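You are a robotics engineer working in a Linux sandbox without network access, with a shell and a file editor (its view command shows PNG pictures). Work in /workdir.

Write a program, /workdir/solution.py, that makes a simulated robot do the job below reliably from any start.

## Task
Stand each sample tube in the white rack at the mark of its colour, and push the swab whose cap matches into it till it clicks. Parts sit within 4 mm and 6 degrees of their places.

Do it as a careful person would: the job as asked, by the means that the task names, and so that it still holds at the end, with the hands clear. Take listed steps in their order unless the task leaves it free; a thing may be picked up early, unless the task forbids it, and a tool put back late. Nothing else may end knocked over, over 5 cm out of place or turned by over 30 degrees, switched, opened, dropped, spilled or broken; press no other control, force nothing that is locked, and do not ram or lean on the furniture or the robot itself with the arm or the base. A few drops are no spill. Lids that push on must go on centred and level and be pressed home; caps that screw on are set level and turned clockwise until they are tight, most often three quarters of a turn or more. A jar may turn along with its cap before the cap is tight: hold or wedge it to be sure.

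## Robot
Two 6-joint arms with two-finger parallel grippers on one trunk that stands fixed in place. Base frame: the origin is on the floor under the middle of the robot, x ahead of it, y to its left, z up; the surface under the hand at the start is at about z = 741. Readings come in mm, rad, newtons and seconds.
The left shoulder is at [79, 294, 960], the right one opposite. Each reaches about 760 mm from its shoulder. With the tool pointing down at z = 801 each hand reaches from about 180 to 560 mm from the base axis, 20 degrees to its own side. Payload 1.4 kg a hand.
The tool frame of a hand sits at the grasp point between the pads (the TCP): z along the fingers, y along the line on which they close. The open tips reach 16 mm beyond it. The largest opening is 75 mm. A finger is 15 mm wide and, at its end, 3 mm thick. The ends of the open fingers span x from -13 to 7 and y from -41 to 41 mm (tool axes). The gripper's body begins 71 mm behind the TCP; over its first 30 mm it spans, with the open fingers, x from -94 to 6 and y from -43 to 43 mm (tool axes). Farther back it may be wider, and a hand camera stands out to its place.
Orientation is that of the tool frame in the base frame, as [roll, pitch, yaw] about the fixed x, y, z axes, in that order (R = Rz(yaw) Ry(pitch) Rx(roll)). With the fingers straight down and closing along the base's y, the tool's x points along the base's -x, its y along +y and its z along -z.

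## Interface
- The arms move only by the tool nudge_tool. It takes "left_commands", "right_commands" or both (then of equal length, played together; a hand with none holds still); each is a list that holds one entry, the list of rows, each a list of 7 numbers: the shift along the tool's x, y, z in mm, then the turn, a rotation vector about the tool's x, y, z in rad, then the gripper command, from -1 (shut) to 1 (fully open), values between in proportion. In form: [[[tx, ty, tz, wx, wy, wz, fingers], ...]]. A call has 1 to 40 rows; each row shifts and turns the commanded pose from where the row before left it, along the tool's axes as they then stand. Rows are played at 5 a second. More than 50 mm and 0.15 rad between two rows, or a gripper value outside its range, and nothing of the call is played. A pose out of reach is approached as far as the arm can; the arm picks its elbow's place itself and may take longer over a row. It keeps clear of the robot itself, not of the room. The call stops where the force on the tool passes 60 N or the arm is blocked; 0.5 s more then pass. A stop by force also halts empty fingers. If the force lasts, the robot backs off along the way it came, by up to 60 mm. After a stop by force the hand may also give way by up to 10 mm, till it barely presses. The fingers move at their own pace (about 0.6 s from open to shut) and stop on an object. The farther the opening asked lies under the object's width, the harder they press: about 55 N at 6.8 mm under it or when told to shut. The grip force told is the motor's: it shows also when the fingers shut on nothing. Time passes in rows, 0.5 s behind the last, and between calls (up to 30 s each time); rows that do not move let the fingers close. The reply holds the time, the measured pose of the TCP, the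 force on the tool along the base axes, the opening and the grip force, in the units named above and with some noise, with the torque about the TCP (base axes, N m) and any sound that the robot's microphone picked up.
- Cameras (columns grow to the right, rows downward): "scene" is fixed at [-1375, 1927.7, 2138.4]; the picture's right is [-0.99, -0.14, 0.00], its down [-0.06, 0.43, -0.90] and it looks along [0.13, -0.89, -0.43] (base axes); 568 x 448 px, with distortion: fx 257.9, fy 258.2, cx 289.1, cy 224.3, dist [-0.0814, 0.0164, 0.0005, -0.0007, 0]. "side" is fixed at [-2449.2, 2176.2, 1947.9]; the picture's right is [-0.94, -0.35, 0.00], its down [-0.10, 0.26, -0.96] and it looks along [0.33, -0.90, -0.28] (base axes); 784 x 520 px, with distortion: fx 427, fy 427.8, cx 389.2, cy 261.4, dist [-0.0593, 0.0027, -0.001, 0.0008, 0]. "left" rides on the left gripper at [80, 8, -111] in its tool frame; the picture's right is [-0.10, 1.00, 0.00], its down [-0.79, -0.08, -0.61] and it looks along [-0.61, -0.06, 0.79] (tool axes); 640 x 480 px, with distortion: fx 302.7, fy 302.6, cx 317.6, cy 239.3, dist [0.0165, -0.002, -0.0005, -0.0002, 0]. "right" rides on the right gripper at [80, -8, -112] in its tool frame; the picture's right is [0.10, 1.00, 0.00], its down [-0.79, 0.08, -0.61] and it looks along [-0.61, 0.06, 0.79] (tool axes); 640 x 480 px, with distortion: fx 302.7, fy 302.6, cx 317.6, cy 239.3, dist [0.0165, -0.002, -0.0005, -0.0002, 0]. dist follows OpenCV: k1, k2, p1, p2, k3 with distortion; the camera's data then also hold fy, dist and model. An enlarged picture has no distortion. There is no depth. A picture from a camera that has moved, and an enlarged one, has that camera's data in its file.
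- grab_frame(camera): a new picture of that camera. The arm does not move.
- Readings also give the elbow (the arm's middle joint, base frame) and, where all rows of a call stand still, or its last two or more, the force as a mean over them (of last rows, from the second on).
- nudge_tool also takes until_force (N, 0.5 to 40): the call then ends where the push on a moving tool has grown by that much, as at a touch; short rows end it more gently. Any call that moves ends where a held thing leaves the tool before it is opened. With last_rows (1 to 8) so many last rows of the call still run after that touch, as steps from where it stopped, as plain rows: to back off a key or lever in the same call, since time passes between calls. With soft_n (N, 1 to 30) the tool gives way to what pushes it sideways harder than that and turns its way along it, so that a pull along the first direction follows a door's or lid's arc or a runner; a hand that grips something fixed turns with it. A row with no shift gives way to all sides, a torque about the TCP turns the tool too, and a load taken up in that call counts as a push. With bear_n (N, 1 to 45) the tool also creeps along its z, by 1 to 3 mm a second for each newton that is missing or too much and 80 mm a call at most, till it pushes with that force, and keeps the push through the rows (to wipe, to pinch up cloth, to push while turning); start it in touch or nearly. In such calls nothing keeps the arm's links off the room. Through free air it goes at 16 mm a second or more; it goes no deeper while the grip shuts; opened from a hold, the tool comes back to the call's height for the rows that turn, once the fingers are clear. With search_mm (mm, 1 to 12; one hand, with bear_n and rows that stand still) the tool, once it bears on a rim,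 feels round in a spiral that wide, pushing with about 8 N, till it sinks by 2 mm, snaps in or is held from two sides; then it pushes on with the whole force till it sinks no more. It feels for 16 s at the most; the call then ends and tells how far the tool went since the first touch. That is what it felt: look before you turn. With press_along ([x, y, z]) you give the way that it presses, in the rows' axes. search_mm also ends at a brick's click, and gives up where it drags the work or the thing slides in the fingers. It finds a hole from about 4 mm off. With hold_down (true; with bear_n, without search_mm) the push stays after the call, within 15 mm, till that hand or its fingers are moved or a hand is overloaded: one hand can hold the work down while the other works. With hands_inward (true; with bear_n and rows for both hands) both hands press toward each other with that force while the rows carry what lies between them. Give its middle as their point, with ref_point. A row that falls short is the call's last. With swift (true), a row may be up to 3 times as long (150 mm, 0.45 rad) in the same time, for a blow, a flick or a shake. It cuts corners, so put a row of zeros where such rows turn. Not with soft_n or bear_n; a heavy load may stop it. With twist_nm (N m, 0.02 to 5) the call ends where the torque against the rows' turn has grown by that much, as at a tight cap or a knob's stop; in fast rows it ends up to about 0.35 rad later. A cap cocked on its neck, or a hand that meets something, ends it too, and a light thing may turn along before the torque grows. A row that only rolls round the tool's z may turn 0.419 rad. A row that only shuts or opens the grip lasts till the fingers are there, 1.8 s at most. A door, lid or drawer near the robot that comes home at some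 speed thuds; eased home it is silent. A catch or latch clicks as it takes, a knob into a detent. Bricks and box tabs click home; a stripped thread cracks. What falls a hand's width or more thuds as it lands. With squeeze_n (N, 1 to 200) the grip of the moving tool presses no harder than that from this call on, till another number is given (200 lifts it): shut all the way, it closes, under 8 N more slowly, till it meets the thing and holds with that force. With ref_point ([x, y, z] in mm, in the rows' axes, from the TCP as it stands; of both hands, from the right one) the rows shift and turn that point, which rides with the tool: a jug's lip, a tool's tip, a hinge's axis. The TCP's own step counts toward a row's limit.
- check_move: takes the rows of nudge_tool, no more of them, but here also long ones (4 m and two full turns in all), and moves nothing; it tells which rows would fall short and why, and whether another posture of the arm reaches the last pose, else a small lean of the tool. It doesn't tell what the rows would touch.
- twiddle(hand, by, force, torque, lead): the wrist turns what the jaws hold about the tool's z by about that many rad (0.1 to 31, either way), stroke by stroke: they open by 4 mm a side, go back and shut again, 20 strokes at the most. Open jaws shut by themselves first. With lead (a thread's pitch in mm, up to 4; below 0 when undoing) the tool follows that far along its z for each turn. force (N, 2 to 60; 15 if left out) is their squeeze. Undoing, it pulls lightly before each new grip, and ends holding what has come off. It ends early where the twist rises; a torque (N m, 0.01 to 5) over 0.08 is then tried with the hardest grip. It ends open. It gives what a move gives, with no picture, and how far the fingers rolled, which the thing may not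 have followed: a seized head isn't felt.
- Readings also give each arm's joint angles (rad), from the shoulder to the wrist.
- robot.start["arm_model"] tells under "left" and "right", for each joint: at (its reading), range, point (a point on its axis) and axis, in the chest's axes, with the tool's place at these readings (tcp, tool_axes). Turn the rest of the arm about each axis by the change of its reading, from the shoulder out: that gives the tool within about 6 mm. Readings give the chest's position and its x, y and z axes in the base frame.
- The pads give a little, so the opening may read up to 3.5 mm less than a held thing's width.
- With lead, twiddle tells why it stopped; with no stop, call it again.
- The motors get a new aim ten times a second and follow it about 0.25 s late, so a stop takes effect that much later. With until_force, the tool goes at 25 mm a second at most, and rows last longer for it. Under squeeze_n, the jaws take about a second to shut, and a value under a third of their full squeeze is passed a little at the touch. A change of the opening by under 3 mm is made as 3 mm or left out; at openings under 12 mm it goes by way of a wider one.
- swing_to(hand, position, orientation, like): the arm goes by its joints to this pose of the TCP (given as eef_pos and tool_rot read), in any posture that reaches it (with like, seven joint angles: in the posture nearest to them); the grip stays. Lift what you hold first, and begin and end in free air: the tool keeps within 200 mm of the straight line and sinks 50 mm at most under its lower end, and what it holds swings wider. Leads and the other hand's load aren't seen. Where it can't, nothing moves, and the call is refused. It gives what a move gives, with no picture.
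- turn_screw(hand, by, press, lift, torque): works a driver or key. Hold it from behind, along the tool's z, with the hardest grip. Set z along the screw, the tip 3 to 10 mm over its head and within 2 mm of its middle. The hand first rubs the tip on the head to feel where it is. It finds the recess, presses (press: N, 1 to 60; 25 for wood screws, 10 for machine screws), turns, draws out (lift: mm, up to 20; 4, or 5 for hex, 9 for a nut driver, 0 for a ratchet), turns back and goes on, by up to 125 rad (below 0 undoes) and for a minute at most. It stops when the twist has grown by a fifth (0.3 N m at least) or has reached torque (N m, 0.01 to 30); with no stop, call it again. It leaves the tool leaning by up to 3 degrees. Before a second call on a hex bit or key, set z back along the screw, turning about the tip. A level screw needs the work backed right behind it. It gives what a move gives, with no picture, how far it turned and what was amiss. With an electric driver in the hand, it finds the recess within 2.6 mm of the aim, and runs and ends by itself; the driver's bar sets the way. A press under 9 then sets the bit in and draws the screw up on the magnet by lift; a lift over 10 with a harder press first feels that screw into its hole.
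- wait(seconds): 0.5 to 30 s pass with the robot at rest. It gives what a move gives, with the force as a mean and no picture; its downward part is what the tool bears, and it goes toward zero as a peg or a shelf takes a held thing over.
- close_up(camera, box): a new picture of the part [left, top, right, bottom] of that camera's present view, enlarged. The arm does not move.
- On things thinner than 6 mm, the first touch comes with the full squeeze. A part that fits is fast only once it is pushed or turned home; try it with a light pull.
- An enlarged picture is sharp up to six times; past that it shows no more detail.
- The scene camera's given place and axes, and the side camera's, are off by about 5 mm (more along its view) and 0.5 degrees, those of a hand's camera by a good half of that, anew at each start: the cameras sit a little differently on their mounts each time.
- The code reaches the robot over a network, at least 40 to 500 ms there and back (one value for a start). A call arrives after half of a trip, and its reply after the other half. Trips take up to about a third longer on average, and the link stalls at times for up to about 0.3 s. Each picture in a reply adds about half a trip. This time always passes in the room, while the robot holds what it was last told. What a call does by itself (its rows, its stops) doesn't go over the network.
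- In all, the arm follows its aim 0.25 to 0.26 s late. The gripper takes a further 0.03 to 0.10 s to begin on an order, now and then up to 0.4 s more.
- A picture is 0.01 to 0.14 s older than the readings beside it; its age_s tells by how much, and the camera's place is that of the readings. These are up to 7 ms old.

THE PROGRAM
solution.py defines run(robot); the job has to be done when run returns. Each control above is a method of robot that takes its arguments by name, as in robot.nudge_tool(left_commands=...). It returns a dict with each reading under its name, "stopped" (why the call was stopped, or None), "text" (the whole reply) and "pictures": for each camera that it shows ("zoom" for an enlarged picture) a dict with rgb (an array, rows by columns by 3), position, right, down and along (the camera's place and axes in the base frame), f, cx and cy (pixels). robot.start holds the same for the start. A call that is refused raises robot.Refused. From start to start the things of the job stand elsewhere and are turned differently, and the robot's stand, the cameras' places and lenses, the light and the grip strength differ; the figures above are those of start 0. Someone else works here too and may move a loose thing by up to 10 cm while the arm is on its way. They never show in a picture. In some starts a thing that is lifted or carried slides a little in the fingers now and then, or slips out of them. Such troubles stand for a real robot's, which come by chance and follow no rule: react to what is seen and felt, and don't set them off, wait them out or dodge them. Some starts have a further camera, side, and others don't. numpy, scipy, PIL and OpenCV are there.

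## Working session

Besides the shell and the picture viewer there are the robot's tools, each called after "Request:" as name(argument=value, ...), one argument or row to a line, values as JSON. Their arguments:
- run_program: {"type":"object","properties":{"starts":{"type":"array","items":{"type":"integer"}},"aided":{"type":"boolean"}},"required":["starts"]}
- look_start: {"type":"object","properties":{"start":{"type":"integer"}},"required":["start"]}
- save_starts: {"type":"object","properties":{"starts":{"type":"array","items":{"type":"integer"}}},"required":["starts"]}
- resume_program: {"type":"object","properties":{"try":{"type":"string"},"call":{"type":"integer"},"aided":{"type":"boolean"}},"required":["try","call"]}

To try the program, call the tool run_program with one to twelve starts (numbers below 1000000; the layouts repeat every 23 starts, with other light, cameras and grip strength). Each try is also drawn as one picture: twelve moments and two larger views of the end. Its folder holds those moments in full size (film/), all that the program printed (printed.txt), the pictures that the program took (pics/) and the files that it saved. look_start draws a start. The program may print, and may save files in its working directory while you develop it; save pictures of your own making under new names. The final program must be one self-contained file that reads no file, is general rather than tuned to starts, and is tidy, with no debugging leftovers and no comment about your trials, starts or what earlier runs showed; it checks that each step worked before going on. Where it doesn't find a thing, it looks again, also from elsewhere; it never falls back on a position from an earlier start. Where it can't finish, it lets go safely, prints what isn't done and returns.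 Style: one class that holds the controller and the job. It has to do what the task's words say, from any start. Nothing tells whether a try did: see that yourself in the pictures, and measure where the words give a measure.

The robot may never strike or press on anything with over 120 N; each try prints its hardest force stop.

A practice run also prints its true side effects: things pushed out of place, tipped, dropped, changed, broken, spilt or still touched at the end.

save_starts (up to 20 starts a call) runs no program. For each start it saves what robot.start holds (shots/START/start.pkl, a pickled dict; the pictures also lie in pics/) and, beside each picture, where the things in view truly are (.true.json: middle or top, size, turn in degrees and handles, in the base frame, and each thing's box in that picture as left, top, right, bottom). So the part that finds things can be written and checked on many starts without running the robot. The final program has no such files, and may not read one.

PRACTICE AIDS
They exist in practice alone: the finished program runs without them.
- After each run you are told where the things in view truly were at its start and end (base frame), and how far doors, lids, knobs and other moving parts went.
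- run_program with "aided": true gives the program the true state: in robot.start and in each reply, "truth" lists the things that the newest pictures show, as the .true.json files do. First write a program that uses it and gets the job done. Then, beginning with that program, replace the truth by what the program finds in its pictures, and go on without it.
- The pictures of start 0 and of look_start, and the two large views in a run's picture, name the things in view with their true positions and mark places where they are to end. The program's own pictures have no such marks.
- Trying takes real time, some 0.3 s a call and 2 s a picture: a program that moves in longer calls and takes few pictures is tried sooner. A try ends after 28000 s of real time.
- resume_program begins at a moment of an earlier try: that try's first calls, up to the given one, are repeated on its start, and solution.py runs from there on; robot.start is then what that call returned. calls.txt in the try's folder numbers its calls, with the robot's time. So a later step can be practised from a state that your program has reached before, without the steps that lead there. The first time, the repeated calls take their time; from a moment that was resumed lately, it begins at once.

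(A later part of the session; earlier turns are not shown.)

```bash
cd /workdir && ls && wc -l src/* && cat src/e_job.py
```

```text
__pycache__
ba.py
ba2.py
build.sh
devlib.py
devtail.py
e1.py
e2.py
e3.py
e4.py
e5.py
e6.py
e7.py
ed.py
kin.py
mkexp.py
mont.py
off.py
pics
runs
shots
show.py
solution.py
src
start0
stats.py
t1.py
t10.py
t11.py
t12.py
t13.py
t14.py
t15.py
t16.py
t17.py
t18.py
t19.py
t2.py
t20.py
t21.py
t22.py
t23.py
t24.py
t25.py
t26.py
t27.py
t28.py
t3.py
t4.py
t5.py
t6.py
t7.py
t8.py
t9.py
tmp
vis.py
x1.py
  128 src/a_geom.py
  223 src/b_vision.py
  210 src/c_know.py
  250 src/d_move.py
  352 src/e_job.py
 1163 total
    # ------------------------------------------------------------ finding the things

    def look_from(self, arm, position, yaw, tilt):
        """A whole view from about this place, drawn back or leant out as far as the arm needs."""
        inward = unit((arm.points[0] - position) * [1, 1, 0])
        for pull, lean in product(range(0, 201, 25), (0, 8)):
            pose = frame(position + pull * inward, attitude(yaw, tilt + lean))
            if self.reaches(arm, [self.raised(arm, pose), pose]):
                break
        self.travel(arm, pose)
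        return self.look(arm)

    def view_of(self, arm, point, yaw):
        """A whole view of a point from high up, heading for yaw."""
        position = np.r_[point[:2], 0] - turn(UP * np.radians(yaw)) @ [95, 0, 0] + UP * (self.table + 215)
        return self.look_from(arm, position, yaw, 24)

    def survey(self):
        """Calibrate both hands on their fingertips and on the rack, and find the tubes and swabs."""
        views, mounted = [], set()
        for arm in self.arms:
            self.park(arm)
        for arm in self.arms:
            own = [self.make_view(arm, self.robot.start['pictures'][arm.name])]
            own[0].angles, own[0].opening = np.array(self.robot.start[f'{arm.name}_joint angles'])[JOINTS], 75.
            for x, y, yaw, tilt in ((320, 150, -15, 26), (270, 130, -15, 15), (360, 130, -10, 38), (320, 40, -25, 26),
                                    (330, 250, -30, 30), (280, -40, -30, 20), (400, 60, -20, 30)):
                own.append(self.look_from(arm, np.array([x, y * arm.side, 975.]), yaw * arm.side, tilt))
                if arm.name not in mounted and self.calibrate_mount(arm, own):
                    mounted.add(arm.name)
                self.find_rack(own[-1:])
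                if arm.calibrated and arm.name in mounted:
                    break
            else:
                return False
            facing, near = np.degrees(self.state[4]), carry(self.rack, [0, 60 * arm.side, 0])
            yaw = (facing + self.radial(arm, near)) / 2
            own.append(self.look_from(arm, near + UP * 60 - turn(UP * np.radians(yaw)) @ [10, 0, 0], yaw, 25))
            own.append(self.look_from(arm, carry(self.rack, [-110, 20 * arm.side, 0]) + UP * 190, facing - 42 * arm.side, 24))
            views += own[1:]
            note('survey', arm.name, [v.on_rack for v in own[1:]], self.state[:5], np.sqrt(self.doubt[0, 0]), (inverse(arm.told_mount) @ arm.mount)[:3, 3])  #D
        for item in self.items.values():
            if self.locate(item, views, self.stored_guesses(item, views), 4):
                item.holder = item.last = item.pose[:2, 3]
        return True

    def find_again(self, item):
        """Look for an item from ever more places. If it has moved with its holder, find the others in that, too."""
        side = 1 if item.kind == 'tube' else -1
        last = np.r_[carry(self.rack, [-30, 240 * side, 0])[:2] if item.last is None else item.last, 0]
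        views, near = [], self.arms[int(last[1] < 0)]
        stands = [(near, last + [0, 50, 0], 10), (near, last - [0, 50, 0], -25 * near.side)]
        stands += [(self.arms[y < 0], np.array([x, y, 0.]), 0) for x, y in
                   sorted(product((330, 500), (-260, -90, 90, 260)), key=lambda spot: np.linalg.norm(spot - last[:2]))]
        for arm, point, swing in stands:
            views.append(self.view_of(arm, point, self.radial(arm, point) + swing))
            guesses = chain(self.stored_guesses(item, views[-2:]), self.stray_guesses(item, views))
            if len(views) > 1 and self.locate(item, views, guesses, 17 - len(views)):
                break
        else:
            return False
        item.last = item.pose[:2, 3]
        if upright(item.pose):
            for other in self.items.values():
                if other.kind == item.kind and not other.seated and self.locate(other, views, self.stored_guesses(other, views), 8):
                    other.holder = other.last = other.pose[:2, 3]
        return True

    def sight(self, view, item, deviation, place=None):
        """Measure an item anew in a close view, near its last pose or upright at a place. Tells whether it showed."""
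        prior = item.pose if place is None else frame(place)
        fallen, middle = not upright(prior), carry(prior, -UP * item.middle * self.scale)
        covariance = spread([deviation, deviation, min(0.6 * deviation, 2.5)], [2, 2, 5] if fallen else 1)
        found = self.fit_item(view, item, prior, covariance, fallen)
        if found.share < 0.75:
            for pixel, _ in patches(view, item.colour):
                shift = on_level(view, pixel, middle[2]) - middle
                if np.linalg.norm(shift) < 6 + 2 * deviation:
                    other = self.fit_item(view, item, prior, covariance, fallen, start=shifted(prior, shift))
                    found = max(found, other, key=lambda fitted: fitted.score)
        note('sight', item.name, found.count, round(found.share, 2), found.pose[:3, 3] - prior[:3, 3], found.pose[:3, 3], np.degrees(found.pose[:2, 2]), view=view, item=item, pose=found.pose, free=fallen)  #D
        if found.score < 4 or found.count < 9:
            return False
        item.pose = found.pose if fallen else frame(found.pose[:3, 3])
        return True

    def measure_grip(self, view, free=True):
        """Measure how the held item sits in the fingers. Tells whether it showed there."""
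        arm, item = view.arm, view.arm.held
        covariance, fits = spread([2, 1, 2], [1.5, 3, 1.5], view.tool[:3, :3]), []
        for leans, slides, enough in (([0], [0], 0.85), ([-6, -3, 3, 6], [0], 0.75), (range(-30, 31, 3), [0, -7, 7, -14], 0)):
            for lean, slide in product(leans, slides):
                pose = view.tool @ frame(rotation=turn([0, np.radians(lean), 0])) @ arm.grip @ frame(UP * slide)
                fits.append(self.fit_item(view, item, pose, covariance, free))
                change = twist_to(view.tool @ arm.grip, fits[-1].pose)
                fits[-1].score -= 0.4 * np.linalg.norm(change[:3]) + 10 * np.linalg.norm(change[3:])
            found = max(fits, key=lambda f: f.score)
            if found.share > enough:
                break
        H = inverse(view.tool) @ found.pose; note('grip', item.name, found.count, round(found.share, 2), len(fits), H[:3, 3], 'lean', np.degrees([np.arctan2(-H[0, 2], -H[2, 2]), H[1, 2]]), 'w', self.width(arm), view=view, item=item, pose=found.pose, free=free)  #D
        if found.count < 10 or found.share < 0.45:
            return False
        arm.grip = inverse(view.tool) @ found.pose
        return True

    # ------------------------------------------------------------ the steps

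    def holds(self, arm):
        return abs(self.width(arm) - 2 * arm.held.radius * self.scale) < 4.5

    def check_grip(self, arm, free=True):
        """A close view in which the held item has been measured anew, or None if it is lost."""
        view = self.look(arm, True) if self.holds(arm) else None
        return view if view and self.measure_grip(view, free) else None

    def held_point(self, arm, depth):
        """Where the held item's axis is, so far under its top."""
        return carry(self.tool(arm) @ arm.grip, -UP * depth * self.scale)

    def bring(self, arm, depth, place, yaw, within):
        """Hold the item upright, with the point so far under its top at a place."""
        pose = self.holding(arm.grip, place + UP * depth * self.scale, yaw)
        return self.settle(arm, pose, carry(arm.grip, -UP * depth * self.scale), within)

    def let_go(self, arm):
        """Open the fingers a little and draw them up off the item."""
        item = arm.held
        item.pose = self.tool(arm) @ arm.grip if self.holds(arm) else None
        self.set_opening(arm, 2 * item.radius * self.scale + 12)
        arm.held = arm.grip = None
        self.lift(arm, 36)

    def set_down(self, arm, pose):
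        """Lower the held item into a pose, or until it touches something, and let go of it."""
        tool = pose @ inverse(arm.grip)
        self.travel(arm, self.raised(arm, tool, arm.grip, arm.held) if upright(pose) else shifted(tool, UP * 30))
        self.settle(arm, shifted(tool, UP * (self.tool(arm) - tool)[2, 3]), within=1.5)
        self.shift(arm, UP * (tool - self.tool(arm))[2, 3], 4., until_force=10)
        self.let_go(arm)

    def pick(self, item, plan):
        """Take an item as planned and lift it clear. Tells whether the hand holds it."""
        arm, planned = plan.arm, (plan.tool @ plan.grip)[:3, :3]
        note('PICK', item.name, arm.name, round(np.degrees(np.arccos(-plan.grip[2, 2]))), plan.via is not None and (plan.via[:3, 3], plan.via[:3, 2]), round(getattr(plan, 'put', 0)))  #D

        def over(height):
            return frame(item.pose[:3, 3] + UP * height, aligned(planned, item.pose[:3, 2])) @ inverse(plan.grip)

        self.travel(arm, over(42), PICK_OPENING)
        if not self.sight(self.look(arm, True), item, 8):
            note('TROUBLE not there', item.name)  #D
            item.missed.append(item.pose[:3, 3])
            item.pose = None
            return False
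        self.settle(arm, over(36), within=1.5)
        self.shift(arm, (over(2) - self.tool(arm))[:3, 3], 5., until_force=14)
        if self.tool(arm)[2, 3] > over(9)[2, 3] or not self.sight(self.look(arm, True), item, 1.5):
            note('TROUBLE at grasp', item.name)  #D
            self.lift(arm, 40)
            return False
        self.settle(arm, over(0))
        arm.held, arm.grip, arm.source = item, inverse(self.tool(arm)) @ item.pose, item.pose
        self.set_opening(arm, 0., squeeze_n=30 if item.kind == 'tube' else 50)
        if not self.holds(arm):
            note('TROUBLE no hold', item.name, self.width(arm))  #D
            self.let_go(arm)
            return False
        arm.grip[1, 3], item.pose = 0., None
        self.lift(arm, (self.raised(arm, self.tool(arm), arm.grip, item) - self.tool(arm))[2, 3] if upright(arm.source) else 60)
        return True

    def stand_tube(self, arm, yaw):
        """Lower the held tube into its hole until it stands on the bottom. Tells whether it does."""
        tube, length = arm.held, TUBE_LENGTH

        def miss():
            return self.held_point(arm, length) - self.hole(tube.colour)

        self.travel(arm, self.holding(arm.grip, self.hole(tube.colour) + UP * (20 + length * self.scale), yaw))
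        for height in (20, 4, 4, 4, 4):
            self.bring(arm, length, self.hole(tube.colour) + UP * height, yaw, 4 if height > 4 else 0.7)
            if not self.check_grip(arm):
                return False
            note('over', height, miss(), self.state[:4])  #D
            if height == 4 and np.linalg.norm(miss()[:2]) < 1.2:
                break
        for _ in range(3):
            self.shift(arm, UP * (-45 - miss()[2]), 3., until_force=10, rest=0)
            if not self.check_grip(arm, False):
                return False
            note('in', miss(), miss()[2] / self.scale)  #D
            if miss()[2] < -28 * self.scale and np.linalg.norm(miss()[:2]) < 8:
                self.let_go(arm)
                return self.sight(self.look(arm, True), tube, 2, self.seat(tube))
            if miss()[2] > -2:
                break
        self.lift(arm, 25 - miss()[2])
        return False

    def lead_swab(self, arm, yaw, bias):
        """Lead the held swab into its tube until the cap rests on the rim. Tells whether it does."""
        swab, tube = arm.held, self.items['tube', arm.held.colour]
        back, lean = turn(UP * np.radians(yaw)) @ [-1, 0, 0], np.zeros(3)

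        def mouth():
            return self.seat(tube) + lean

        def miss(depth):
            return self.held_point(arm, depth) - mouth()

        def check(free):
            view = self.check_grip(arm, free)
            if view and self.sight(view, tube, 2.5, self.seat(tube) if view.on_rack else mouth()):
                lean[:] = tube.pose[:3, 3] - self.seat(tube)
            return view

        # The camera of a leaning hand sees the rack only from further back.
        distance = np.clip(260 * -arm.grip[0, 2] - 70, 40, 140)
        above = self.holding(arm.grip, mouth() + distance * back + UP * (12 + SWAB_LENGTH * self.scale), yaw)
        self.travel(arm, above)
        if not check(True):
            return False
        for aside, height in ((30, 12), (bias, 6), (bias, 6), (bias, 6)):
            self.bring(arm, SWAB_LENGTH, mouth() + aside * back + UP * height, yaw, 4 if height > 6 else 0.7)
            if not check(True):
                return False
            note('over', aside, miss(SWAB_LENGTH), lean)  #D
            if np.linalg.norm((miss(SWAB_LENGTH) - bias * back)[:2]) < 1.3:
                break
        self.shift(arm, UP * (-12 - miss(SWAB_LENGTH)[2]), 4., rest=2)
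        note('dip', miss(SWAB_LENGTH), self.reply[f'{arm.name}_ft_force']); self.look(arm, True)  #D
        if miss(SWAB_LENGTH)[2] < -6:
            self.shift(arm, UP * 5 - miss(PLUG_END), 4., until_force=12)
            for aside in (0, 0, -2, 2, -3.5, 3.5):
                if not check(False) or not upright(self.tool(arm) @ arm.grip, 11):
                    break
                self.settle(arm, shifted(self.tool(arm), aside * back + UP * 3 - miss(PLUG_END)))
                self.shift(arm, UP * (-1.5 - miss(CAP_HEIGHT)[2]), 3.)
                inside = check(False) and miss(CAP_HEIGHT)[2] < 4 and np.linalg.norm(miss(CAP_HEIGHT)[:2]) < 5
                note('plug', miss(CAP_HEIGHT), np.degrees((self.tool(arm) @ arm.grip)[:2, 2]), self.reply[f'{arm.name}_ft_force'])  #D
                if inside or self.clicked:
                    self.let_go(arm)
                    return self.sight(self.look(arm, True), swab, 2, self.seat(swab)) or self.clicked
                note('TROUBLE plug')  #D
                self.lift(arm, 13)
        self.lift(arm, 20 - miss(SWAB_LENGTH)[2])
        return False

    def press_home(self, swab):
        """Press on the cap with the shut fingertips, ever harder, until it clicks. Tells whether it did."""
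        for tilt, arm in product(range(10, 50, 3), sorted(self.arms, key=lambda arm: arm.parked)):
            grip, yaw = frame([4.5, 0, 16], attitude(0, tilt).T), self.radial(arm, self.seat(swab))
            if self.reaches(arm, [self.holding(grip, self.seat(swab) + UP * 16, yaw)]):
                break
        note('PRESS', swab.name, arm.name, tilt, round(yaw))  #D
        self.travel(arm, self.holding(grip, self.seat(swab) + UP * 16, yaw), 0.)
        for height, within in ((6, 1.), (2, 0.7)):
            if not self.sight(self.look(arm, True), swab, 1.5, self.seat(swab)):
                return False
            self.settle(arm, self.holding(grip, swab.pose[:3, 3] + UP * height, yaw), grip[:3, 3], within)
        touch = shifted(arm.command, UP * (swab.pose[2, 3] - (self.tool(arm) @ grip)[2, 3]))
        angles = solve(arm, touch, self.angles(arm))[0]
        give, level = -forward(arm, angles)[1][2] / JOINT_STIFFNESS, self.reading(arm)[2, 3]

        def pressing(force):
            """The command with which the soft joints press straight down with this force."""
            return forward(arm, angles + force * give)[0]

        self.clicked = False
        for force in range(5, 61, 5):
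            through = self.play(arm, [pressing(force)], 6., 2)
            note('p', force, self.reading(arm)[2, 3] - level, self.reply.get(f'{arm.name}_mean force'), self.clicked)  #D
            if self.clicked or not through or level - self.reading(arm)[2, 3] > 10 + 0.6 * force:
                break
        if through:
            self.play(arm, [pressing(force / 2), touch], 12., 0)
        self.shift(arm, UP * 20)
        return self.clicked

    def at_seat(self, item):
        return upright(item.pose) and np.linalg.norm((item.pose[:3, 3] - self.seat(item)) * [0.6, 0.6, 1]) < 5

    def deliver(self, item):
        """Bring an item to its place in the rack, trying again after each mishap. Tells whether it is there."""
        arm, self.clicked = self.arms[0], False
        for bias in (0, 0, -2, 2) * 3:
            if arm.held and not self.holds(arm):
                note('LOST', item.name, self.width(arm))  #D
                arm.held = arm.grip = None
            if not arm.held:
                if item.pose is None and not self.find_again(item):
                    return False
                if self.at_seat(item):
                    return True
                plan = self.plan_upright(item) if upright(item.pose) else self.plan_fallen(item)
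                if plan is None:
                    note('TROUBLE no plan', item.name)  #D
                    item.missed.append(item.pose[:3, 3])
                    item.pose = None
                    continue
                arm = plan.arm
                if not self.pick(item, plan):
                    continue
                if plan.via is not None and self.holds(arm):
                    self.set_down(arm, frame(plan.via[:3, 3], aligned((plan.via @ inverse(plan.grip) @ arm.grip)[:3, :3], plan.via[:3, 2])))
                    continue
            self.check_grip(arm)
            heading = self.holds(arm) and self.seating(arm, item, arm.grip, (15, 5, -5, -20))
            if heading:
                if self.stand_tube(arm, heading[0]) if item.kind == 'tube' else self.lead_swab(arm, heading[0], bias):
                    return True
                item.pose = None
            elif self.holds(arm):
                self.set_down(arm, arm.source)
            note('TROUBLE finish', item.name, bool(heading))  #D
        if arm.held:
            self.set_down(arm, arm.source)
        return False

    def work(self):
        """All tubes, then all swabs, each kind from the near end of its holder on; then the clicks."""
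        for kind, arm in zip(KINDS, self.arms):
            items = [item for item in self.items.values() if item.kind == kind]
            items.sort(key=lambda item: np.inf if item.pose is None else np.linalg.norm(item.pose[:3, 3] - arm.points[0]))
            for item in items:
                if kind == 'tube' or self.items['tube', item.colour].seated:
                    item.seated = self.deliver(item)
                    item.clicked = self.clicked
        for colour in self.order:
            swab = self.items['swab', colour]
            if swab.seated and not swab.clicked:
                swab.clicked = any(self.press_home(swab) for _ in range(3))

    def run(self):
        try:
            if self.survey():
                self.work()
        except self.robot.Refused as refusal:
            print(f'A move was refused: {refusal}')
        for arm in self.arms:
            if arm.held:
                self.set_down(arm, arm.source)
            self.park(arm)
        for item in self.items.values():
            if not item.seated:
                print(f'Not done: the {item.name} is not in its place.')
            elif item.kind == 'swab' and not item.clicked:
                print(f'Not done: the {item.name} is in its tube but has not clicked.')


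def run(robot):
    Job(robot).run()
```

```bash
cd /workdir && cat src/a_geom.py src/d_move.py
```

```text
"""Stand the sample tubes in the rack by colour and click the matching swab into each.

The hand cameras guide every move. Outlines of the rack, the tubes and the swabs are fitted to
the pictures; the rack, which is fixed, also calibrates the arms' readings and the size of the set.
Lengths are in mm, poses are 4 x 4 matrices in the base frame, twists are (shift, rotation vector).
"""
from functools import partial
from itertools import chain, permutations, product
from types import SimpleNamespace

import cv2
import numpy as np
from scipy.linalg import block_diag
from scipy.spatial.transform import Rotation

HUES = {'red': 0, 'yellow': 44, 'green': 140, 'blue': 218, 'purple': 278}
COLOURS = list(HUES)
DARK, PALE, ANY = 5, 6, 7             # kinds of edge beside the five colours
JOINTS = [0, 1, 3, 4, 5, 6]           # the joints that move, among the seven readings
UP = np.array([0., 0., 1.])

# The set at scale 1. A tube or swab has its origin in the middle of its top, with z up.
RACK_HEIGHT, HOLE_PITCH, HOLE_DEPTH = 40., 45., 34.
TUBE_RADIUS, TUBE_LENGTH = 8.5, 90.
CAP_RADIUS, CAP_HEIGHT, PLUG_END, SWAB_LENGTH = 7.63, 25., 34.2, 103.3

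# Of each kind: its top and its holder's top over the table, the middle of its colour under its top.
KINDS = {'tube': SimpleNamespace(stored=95., shelf=30., middle=17., radius=TUBE_RADIUS, length=TUBE_LENGTH),
         'swab': SimpleNamespace(stored=110., shelf=85., middle=12., radius=CAP_RADIUS, length=SWAB_LENGTH)}

PICK_OPENING = 33.
JOINT_STIFFNESS = np.array([300, 300, 300, 14, 14, 8]) * 1000.        # N mm per rad
LIFT_SLACK = np.array([0, 0, -0.005, 0.014, 0, 0])                    # rad lost to friction as a descent turns upward

# Deviations of an arm's errors: joint offsets, turn and shift in the base's and in the tool's axes,
# and a local rest that fades as the hand travels.
ARM_ERRORS = np.repeat([0.023, 0.023, 4.5, 0.013, 3., 0.005, 1., 0.003], 3)


# ---------------------------------------------------------------- geometry

def turn(vector):
    """The rotation matrix of a rotation vector."""
    return cv2.Rodrigues(np.asarray(vector, float))[0]


def skew(v):
    return np.array([[0, -v[2], v[1]], [v[2], 0, -v[0]], [-v[1], v[0], 0]])


def unit(v):
    return v / (np.linalg.norm(v, axis=-1, keepdims=True) + 1e-12)


def frame(position=(0, 0, 0), rotation=np.eye(3)):
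    pose = np.eye(4)
    pose[:3, :3], pose[:3, 3] = rotation, position
    return pose


def inverse(pose):
    return frame(-pose[:3, :3].T @ pose[:3, 3], pose[:3, :3].T)


def carry(pose, points):
    """Points given in the frame of a pose, in the frame that the pose is given in."""
    return np.asarray(points, float) @ pose[:3, :3].T + pose[:3, 3]


def shifted(pose, shift):
    return frame(pose[:3, 3] + shift, pose[:3, :3])


def twisted(pose, twist):
    return frame(pose[:3, 3] + twist[:3], turn(twist[3:]) @ pose[:3, :3])


def twist_to(start, end):
    spin = Rotation.from_matrix(end[:3, :3] @ start[:3, :3].T).as_rotvec()
    return np.r_[end[:3, 3] - start[:3, 3], spin]


def spread(shift, degrees, axes=np.eye(3)):
    """The covariance of a twist, from its deviations along and about the given axes."""
    root = np.kron(np.eye(2), axes) * np.r_[np.ones(3) * shift, np.ones(3) * np.radians(degrees)]
    return root @ root.T


def aligned(rotation, axis):
    """The rotation, turned by the least that lays its z along an axis."""
    spin = np.cross(rotation[:, 2], axis)
    return turn(unit(spin) * np.arctan2(np.linalg.norm(spin), rotation[:, 2] @ axis)) @ rotation


def upright(pose, degrees=8):
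    return pose[2, 2] > np.cos(np.radians(degrees))


def attitude(yaw, tilt):
    """Fingers down, then leaning out by tilt degrees towards the heading yaw."""
    return turn(UP * np.radians(yaw)) @ turn([0, -np.radians(tilt), 0]) @ np.diag([-1., 1., -1.])


def forward(arm, angles):
    """The tool's pose at these joint angles, and the Jacobian of its twist."""
    rotation, offset, axes, points = np.eye(3), np.zeros(3), [], []
    for axis, point, angle in zip(arm.axes, arm.points, angles - arm.zero):
        axes.append(rotation @ axis)
        points.append(rotation @ point + offset)
        rotation = rotation @ turn(axis * angle)
        offset = points[-1] - rotation @ point
    pose = frame(offset, rotation) @ arm.home
    return pose, np.vstack([np.cross(axes, pose[:3, 3] - points).T, np.transpose(axes)])


def solve(arm, pose, angles, margin=0.):
    """Joint angles for a pose, beginning at the given ones, and whether they reach it."""
    weight = np.r_[1, 1, 1, 200, 200, 200]
    for _ in range(25):
        now, jacobian = forward(arm, angles)
        error, jacobian = weight * twist_to(now, pose), weight[:, None] * jacobian
        if np.linalg.norm(error) < 0.3:
            return angles, True
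        step = np.linalg.solve(jacobian.T @ jacobian + 60 * np.eye(6), jacobian.T @ error)
        angles = np.clip(angles + step * min(1, 0.5 / np.abs(step).max()),
                         arm.limits[:, 0] + margin, arm.limits[:, 1] - margin)
    return angles, False

    def look(self, arm, close=False):
        """A new view, whole or enlarged on the fingers' work, calibrated on the rack where that shows."""
        if close:
            picture = self.call('close_up', camera=arm.name, box=[144, 0, 496, 264])['pictures']['zoom']
        else:
            picture = self.call('grab_frame', camera=arm.name)['pictures'][arm.name]
        view = self.make_view(arm, picture)
        view.on_rack = arm.calibrated and self.calibrate(view)
        return view

    # ------------------------------------------------------------ moving

    def call(self, control, **arguments):
        """Use one of the robot's controls, listening for a cap's click."""
        reply = getattr(self.robot, control)(**arguments)
        self.clicked |= any(sound in str(reply.get('heard')) for sound in ('snap', 'click'))
        note('reply', [l for l in reply['text'].split('\n') if not l.startswith(('left_', 'right_', 'time', 'chest', 'left joints', 'right joints', 'stops so')) and 'times;' not in l and 'taken' not in l and 'pics/' not in l], None)  #D
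        return reply

    def nudge(self, arm, rows, **options):
        """Play rows on one arm. Tells whether they ran to their end."""
        commands = [[[*map(float, row), float(arm.opening / 37.5 - 1)] for row in rows]]
        held = arm.held and self.holds(arm)
        self.reply = self.call('nudge_tool', **{f'{arm.name}_commands': commands}, **options)
        if arm.held and held:
            arm.held.last = self.reading(arm)[:2, 3]
        return not self.reply['stopped'] and 'stopped in row' not in self.reply['text']

    def play(self, arm, poses, step=25., rest=3, **options):
        """Lead the commanded pose through poses in straight lines. Tells whether it got through."""
        rows, track = [], [arm.command]
        for pose in poses:
            twist = twist_to(track[-1], pose)
            count = int(max(np.linalg.norm(twist[:3]) / step, np.linalg.norm(twist[3:]) / 0.1)) + 1
            for part in [twist / count] * count + [np.zeros(6)] * (rest if pose is poses[-1] else 1):
                rows.append((part.reshape(2, 3) @ track[-1][:3, :3]).ravel())
                track.append(twisted(track[-1], part))
        for first in range(0, len(rows), 40):
            leg = track[first:first + 41]
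            if not self.nudge(arm, rows[first:first + 40], **options):
                # After a stop the command lies at the tool, or on the way as far along as the tool got.
                reading = self.reading(arm)
                way = [twisted(a, share * twist_to(a, b)) for a, b in zip(leg, leg[1:]) for share in np.linspace(0, 1, 9)]
                way += [reading] * ('measured one' in self.reply['text'])
                arm.command = min(way, key=lambda pose: np.linalg.norm(twist_to(pose, reading) * [1, 1, 1, 50, 50, 50]))
                return False
            arm.command = leg[-1]
        return True

    def shift(self, arm, shift, step=10., **options):
        return self.play(arm, [shifted(arm.command, shift)], step, **options)

    def lift(self, arm, height):
        """Go straight up after a descent."""
        slack = forward(arm, self.angles(arm))[1] @ LIFT_SLACK
        start = shifted(twisted(arm.command, slack), UP)
        return self.play(arm, [start, shifted(start, UP * height)], 8.)

    def settle(self, arm, pose, point=(0, 0, 0), within=0.8):
        """Work the command until a point of the tool lies where it does in the pose.

        Each correction ends from above, so that the joints' friction acts as it will on the way down.
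        """
        gain, before = 1., np.zeros(3)
        for attempt in range(6):
            now = self.tool(arm)
            miss, spin = carry(pose, point) - carry(now, point), twist_to(now, pose)[3:]
            crooked = np.linalg.norm(spin) > np.radians(1 + 0.3 * attempt)
            note('settle', attempt, miss, np.degrees(spin))  #D
            if np.linalg.norm(miss * [1, 1, 0.4]) < within + 0.12 * attempt and not crooked:
                return True
            if miss @ before < -0.3 * before @ before:
                gain = max(0.6 * gain, 0.35)
            spin, before = spin * crooked, miss
            twist = np.r_[gain * miss - np.cross(spin, now[:3, :3] @ point), spin]
            aim = twisted(arm.command, np.kron(np.eye(2), self.reading(arm)[:3, :3] @ now[:3, :3].T) @ twist)
            if not self.play(arm, [shifted(aim, UP * 7), aim], 10., 2):
                return False
        return False

    def set_opening(self, arm, opening, **options):
        arm.opening = opening
        self.nudge(arm, np.zeros((4 if opening else 7, 6)), **options)

    def hand_points(self, arm, opening):
        """Balls that hold the fingers, the gripper and the camera, as x, y, z and radius in the tool's frame."""
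        finger = np.array([[2, 1.5, 13, 3], [-5, 1.5, 13, 3], [1, 3, 0, 5], [-9, 3, 0, 5], [-6, 5, -14, 9],
                           [-9, 11, -32, 15], [-11, 17, -55, 22]]) + [0, opening / 2, 0, 0]
        body = [[-18, 25, -90, 26], [-18, -25, -90, 26], [-70, 0, -90, 26], [45, 0, -115, 14], [*arm.mount[:3, 3], 30]]
        return np.vstack([finger, finger * [1, -1, 1, 1], body])

    def obstacles(self, spared=None):
        """Upright cylinders round the things on the table, as x, y, radius and top."""
        scale = self.scale
        found = [[*carry(self.rack, [-4, y, 0])[:2], 30 * scale, self.state[3]] for y in scale * np.arange(-105, 106, 15)]
        for item in self.items.values():
            if item.holder is not None:
                found.append([*item.holder, 30 * scale, self.table + item.shelf * scale])
            if item.pose is not None and item is not spared:
                for point in carry(item.pose, np.outer(np.linspace(0, -item.length * scale, 8), UP)):
                    found.append([*point[:2], 9 * scale, point[2] + 9 * scale * (item.pose[2, 2] < 0.9)])
        return np.array(found)

    def clearance(self, arm, pose, obstacles, opening=PICK_OPENING):
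        balls = self.hand_points(arm, opening)
        points = carry(pose, balls[:, :3])[:, None]
        aside = np.linalg.norm(points[..., :2] - obstacles[:, :2], axis=2) - obstacles[:, 2]
        gaps = np.hypot(np.maximum(aside, 0), np.maximum(points[..., 2] - obstacles[:, 3], 0))
        return (gaps - balls[:, 3:]).min()

    def raised(self, arm, pose, grip=None, item=None):
        """The pose, lifted until the hand and its load pass over all things."""
        balls = self.hand_points(arm, 0)
        lowest = (carry(pose, balls[:, :3])[:, 2] - balls[:, 3]).min()
        if item:
            lowest = min(lowest, *carry(pose @ grip, [[0, 0, 0], [0, 0, -item.length * self.scale]])[:, 2])
        tallest = 120 if any(thing.seated for thing in self.items.values() if thing.kind == 'swab') else 110
        return shifted(pose, UP * max(0., self.table + tallest * self.scale + 14 - lowest))

    def travel(self, arm, goal, opening=None):
        """Go up, across and down to a pose of the tool, with the other hand out of the way."""
        other = self.arms[arm is self.arms[0]]
        if not other.parked:
            self.park(other)
        arm.parked = False
        return self.route(arm, goal, opening)

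    def route(self, arm, goal, opening=None):
        now, angles, way = self.tool(arm), self.angles(arm), []
        arm.command = twisted(arm.command, 0.3 * twist_to(arm.command, self.reading(arm)))    # keeps it from drifting
        twist = twist_to(now, goal)
        if np.linalg.norm(twist[:2]) > 15 or np.linalg.norm(twist[3:]) > 0.2:
            for pose in (now, goal):
                high = self.raised(arm, pose, arm.grip, arm.held)
                inward = unit((arm.points[0] - high[:3, 3]) * [1, 1, 0])
                for pull in range(0, 121, 15):
                    reading, solution, reached = self.as_read(arm, shifted(high, pull * inward), angles, 0.02)
                    if reached:
                        break
                way.append(reading)
                angles = solution
            if not self.play(arm, way[:1], rest=0):
                return False
        if opening is not None:
            arm.opening = opening
        return self.play(arm, way[1:] + [self.as_read(arm, goal, angles)[0]], rest=4)

    def park(self, arm):
        arm.parked = self.route(arm, frame([270, 340 * arm.side, 985], attitude(5 * arm.side, 25)))

    # ------------------------------------------------------------ choosing postures

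    def radial(self, arm, point):
        way = point[:2] - arm.points[0][:2]
        return np.degrees(np.arctan2(way[1], way[0]))

    def reaches(self, arm, poses, spare=10.):
        """Whether the arm takes up all these poses, with so many mm of reach to spare."""
        angles = arm.zero
        for pose in poses:
            outward = unit((pose[:3, 3] - arm.points[0]) * [1, 1, 0])
            _, angles, reached = self.as_read(arm, shifted(pose, spare * outward), angles, 0.006 * np.clip(spare, 2, 10))
            if not reached:
                return False
        return True

    def holding(self, grip, top, yaw):
        """The tool's pose, heading for yaw, that holds an item upright with its top at a place."""
        axis = grip[:3, 2]
        rotation = attitude(yaw, np.degrees(np.arctan2(-axis[0], -axis[2])))
        rotation = aligned(rotation @ grip[:3, :3], UP) @ grip[:3, :3].T
        return frame(top - rotation @ grip[:3, 3], rotation)

    def upright_grip(self, item, tilt):
        """An upright item's pose in the tool's frame as it is taken with this tilt."""
        tips = 16 * np.cos(np.radians(tilt)) + 7.6 * np.sin(np.radians(tilt))
        depth = 9. if item.kind == 'tube' else 20 * self.scale - tips       # the tips stay over a cap's flange
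        return frame([-2.5, 0, 0], attitude(0, tilt).T) @ frame(UP * depth)

    def seat(self, item):
        """Where an item's top is to end."""
        height = TUBE_LENGTH - HOLE_DEPTH + (CAP_HEIGHT if item.kind == 'swab' else 0)
        return self.hole(item.colour) + UP * height * self.scale

    def heading(self, arm, item, grip, top, spare, facing=None):
        """The best heading from which to hold an item at a place, with its cost, or None."""
        radial, obstacles = self.radial(arm, top), self.obstacles(item)
        liked = radial if facing is None else facing + 0.3 * (radial - facing)
        for yaw in sorted(radial + np.arange(-70, 71, 7), key=lambda yaw: abs(yaw - liked)):
            low = self.holding(grip, top, yaw)
            if ((facing is None or abs(yaw - facing) < 70) and self.clearance(arm, low, obstacles) > min(spare / 4, 2.5)
                    and self.reaches(arm, [self.raised(arm, low, grip, item), low], spare)):
                return yaw, 0.15 * abs(yaw - liked) + 0.1 * abs(yaw - radial)
        return None

    def seating(self, arm, item, grip, spares):
        """The heading from which to seat a held item, with the first of the spares that allows one, or None."""
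        headings = (self.heading(arm, item, grip, self.seat(item), spare, np.degrees(self.state[4])) for spare in spares)
        return next(filter(None, headings), None)

    def plan_upright(self, item):
        """The hand, the grip and the tool's pose with which to take an upright item so that it can be seated."""
        plans = []
        for spare, tilt, arm in product((22, 8, -10), (25, 31, 37, 18, 43, 49, 55, 61), self.arms):
            cost = abs(tilt - 25) + 0.03 * np.linalg.norm((item.pose[:3, 3] - arm.points[0])[:2]) + 0.05 * (22 - spare) ** 2
            if all(cost < plan.cost for plan in plans):
                grip = self.upright_grip(item, tilt)
                take = self.heading(arm, item, grip, item.pose[:3, 3], spare)
                put = take and self.seating(arm, item, grip, [spare])
                if put:
                    plans.append(SimpleNamespace(arm=arm, grip=grip, tool=self.holding(grip, item.pose[:3, 3], take[0]),
                                                 cost=cost + take[1] + put[1], via=None))
                    plans[-1].tilt, plans[-1].put = tilt, put[0]  #D
        return min(plans, key=lambda plan: plan.cost, default=None)

    def low_grasps(self, item, pose, tilts, arms, gap):
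        """The ways to hold a fallen item by its upper end between the fingertips, so far clear of all else."""
        leaflet = [[*carry(self.rack, [x, y, 0])[:2], 30, self.table + x - 80]
                   for x in range(110, 300, 40) for y in range(-120, 121, 40)]
        obstacles = np.vstack([self.obstacles(item), leaflet])
        level = unit(np.cross(UP, pose[:3, 2]))
        pose = frame(pose[:3, 3], np.c_[np.cross(level, pose[:3, 2]), level, pose[:3, 2]])
        for spin, tilt, arm in product((0, 180, 15, -15, 45, -45, 90, -90, 135, -135), tilts, arms):
            grip = frame([-2.5, 0, 10], attitude(0, tilt).T) @ frame(UP * (item.middle - 4))
            tool, balls = pose @ frame(rotation=turn(UP * np.radians(spin))) @ inverse(grip), self.hand_points(arm, PICK_OPENING)
            if (tool[2, 2] < -0.5 and (carry(tool, balls[:, :3])[:, 2] - balls[:, 3]).min() > self.table - 2.5
                    and self.clearance(arm, tool, obstacles) > gap and self.reaches(arm, [shifted(tool, UP * 60), tool], 5)):
                yield SimpleNamespace(arm=arm, grip=grip, tool=tool, via=None)

    def plan_fallen(self, item):
        """How to take a fallen item: so that it can be seated, or else so that it can be laid down more handily."""
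        def direct(pose, gap):
            return next((plan for plan in self.low_grasps(item, pose, (31, 43, 55, 61), self.arms, gap)
                         if self.seating(plan.arm, item, plan.grip, [8])), None)

        for gap in (2, -2, -6):
            plan = direct(item.pose, gap)
            if plan:
                return plan
            for plan in self.low_grasps(item, item.pose, (90, 105, 75, 120, 61, 135), self.arms, gap):
                for x, y, yaw in product((330, 280, 380), (0, -70, 70, -140, 140), (-70, 70, -100, 100, -35, 35, 0)):
                    plan.via = frame([x, y, self.table + item.radius * self.scale], turn(UP * np.radians(yaw)) @ turn([0, np.pi / 2, 0]))
                    tool, obstacles = plan.via @ inverse(plan.grip), self.obstacles(item)
                    along = carry(plan.via, np.outer(np.linspace(0, -item.length, 5), UP))[:, None, :2]
                    if ((np.linalg.norm(along - obstacles[:, :2], axis=2) - obstacles[:, 2]).min() > 30
                            and self.clearance(plan.arm, tool, obstacles) > 10
                            and self.reaches(plan.arm, [shifted(tool, UP * 60), tool]) and direct(plan.via, 15)):
                        return plan
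        return None
```

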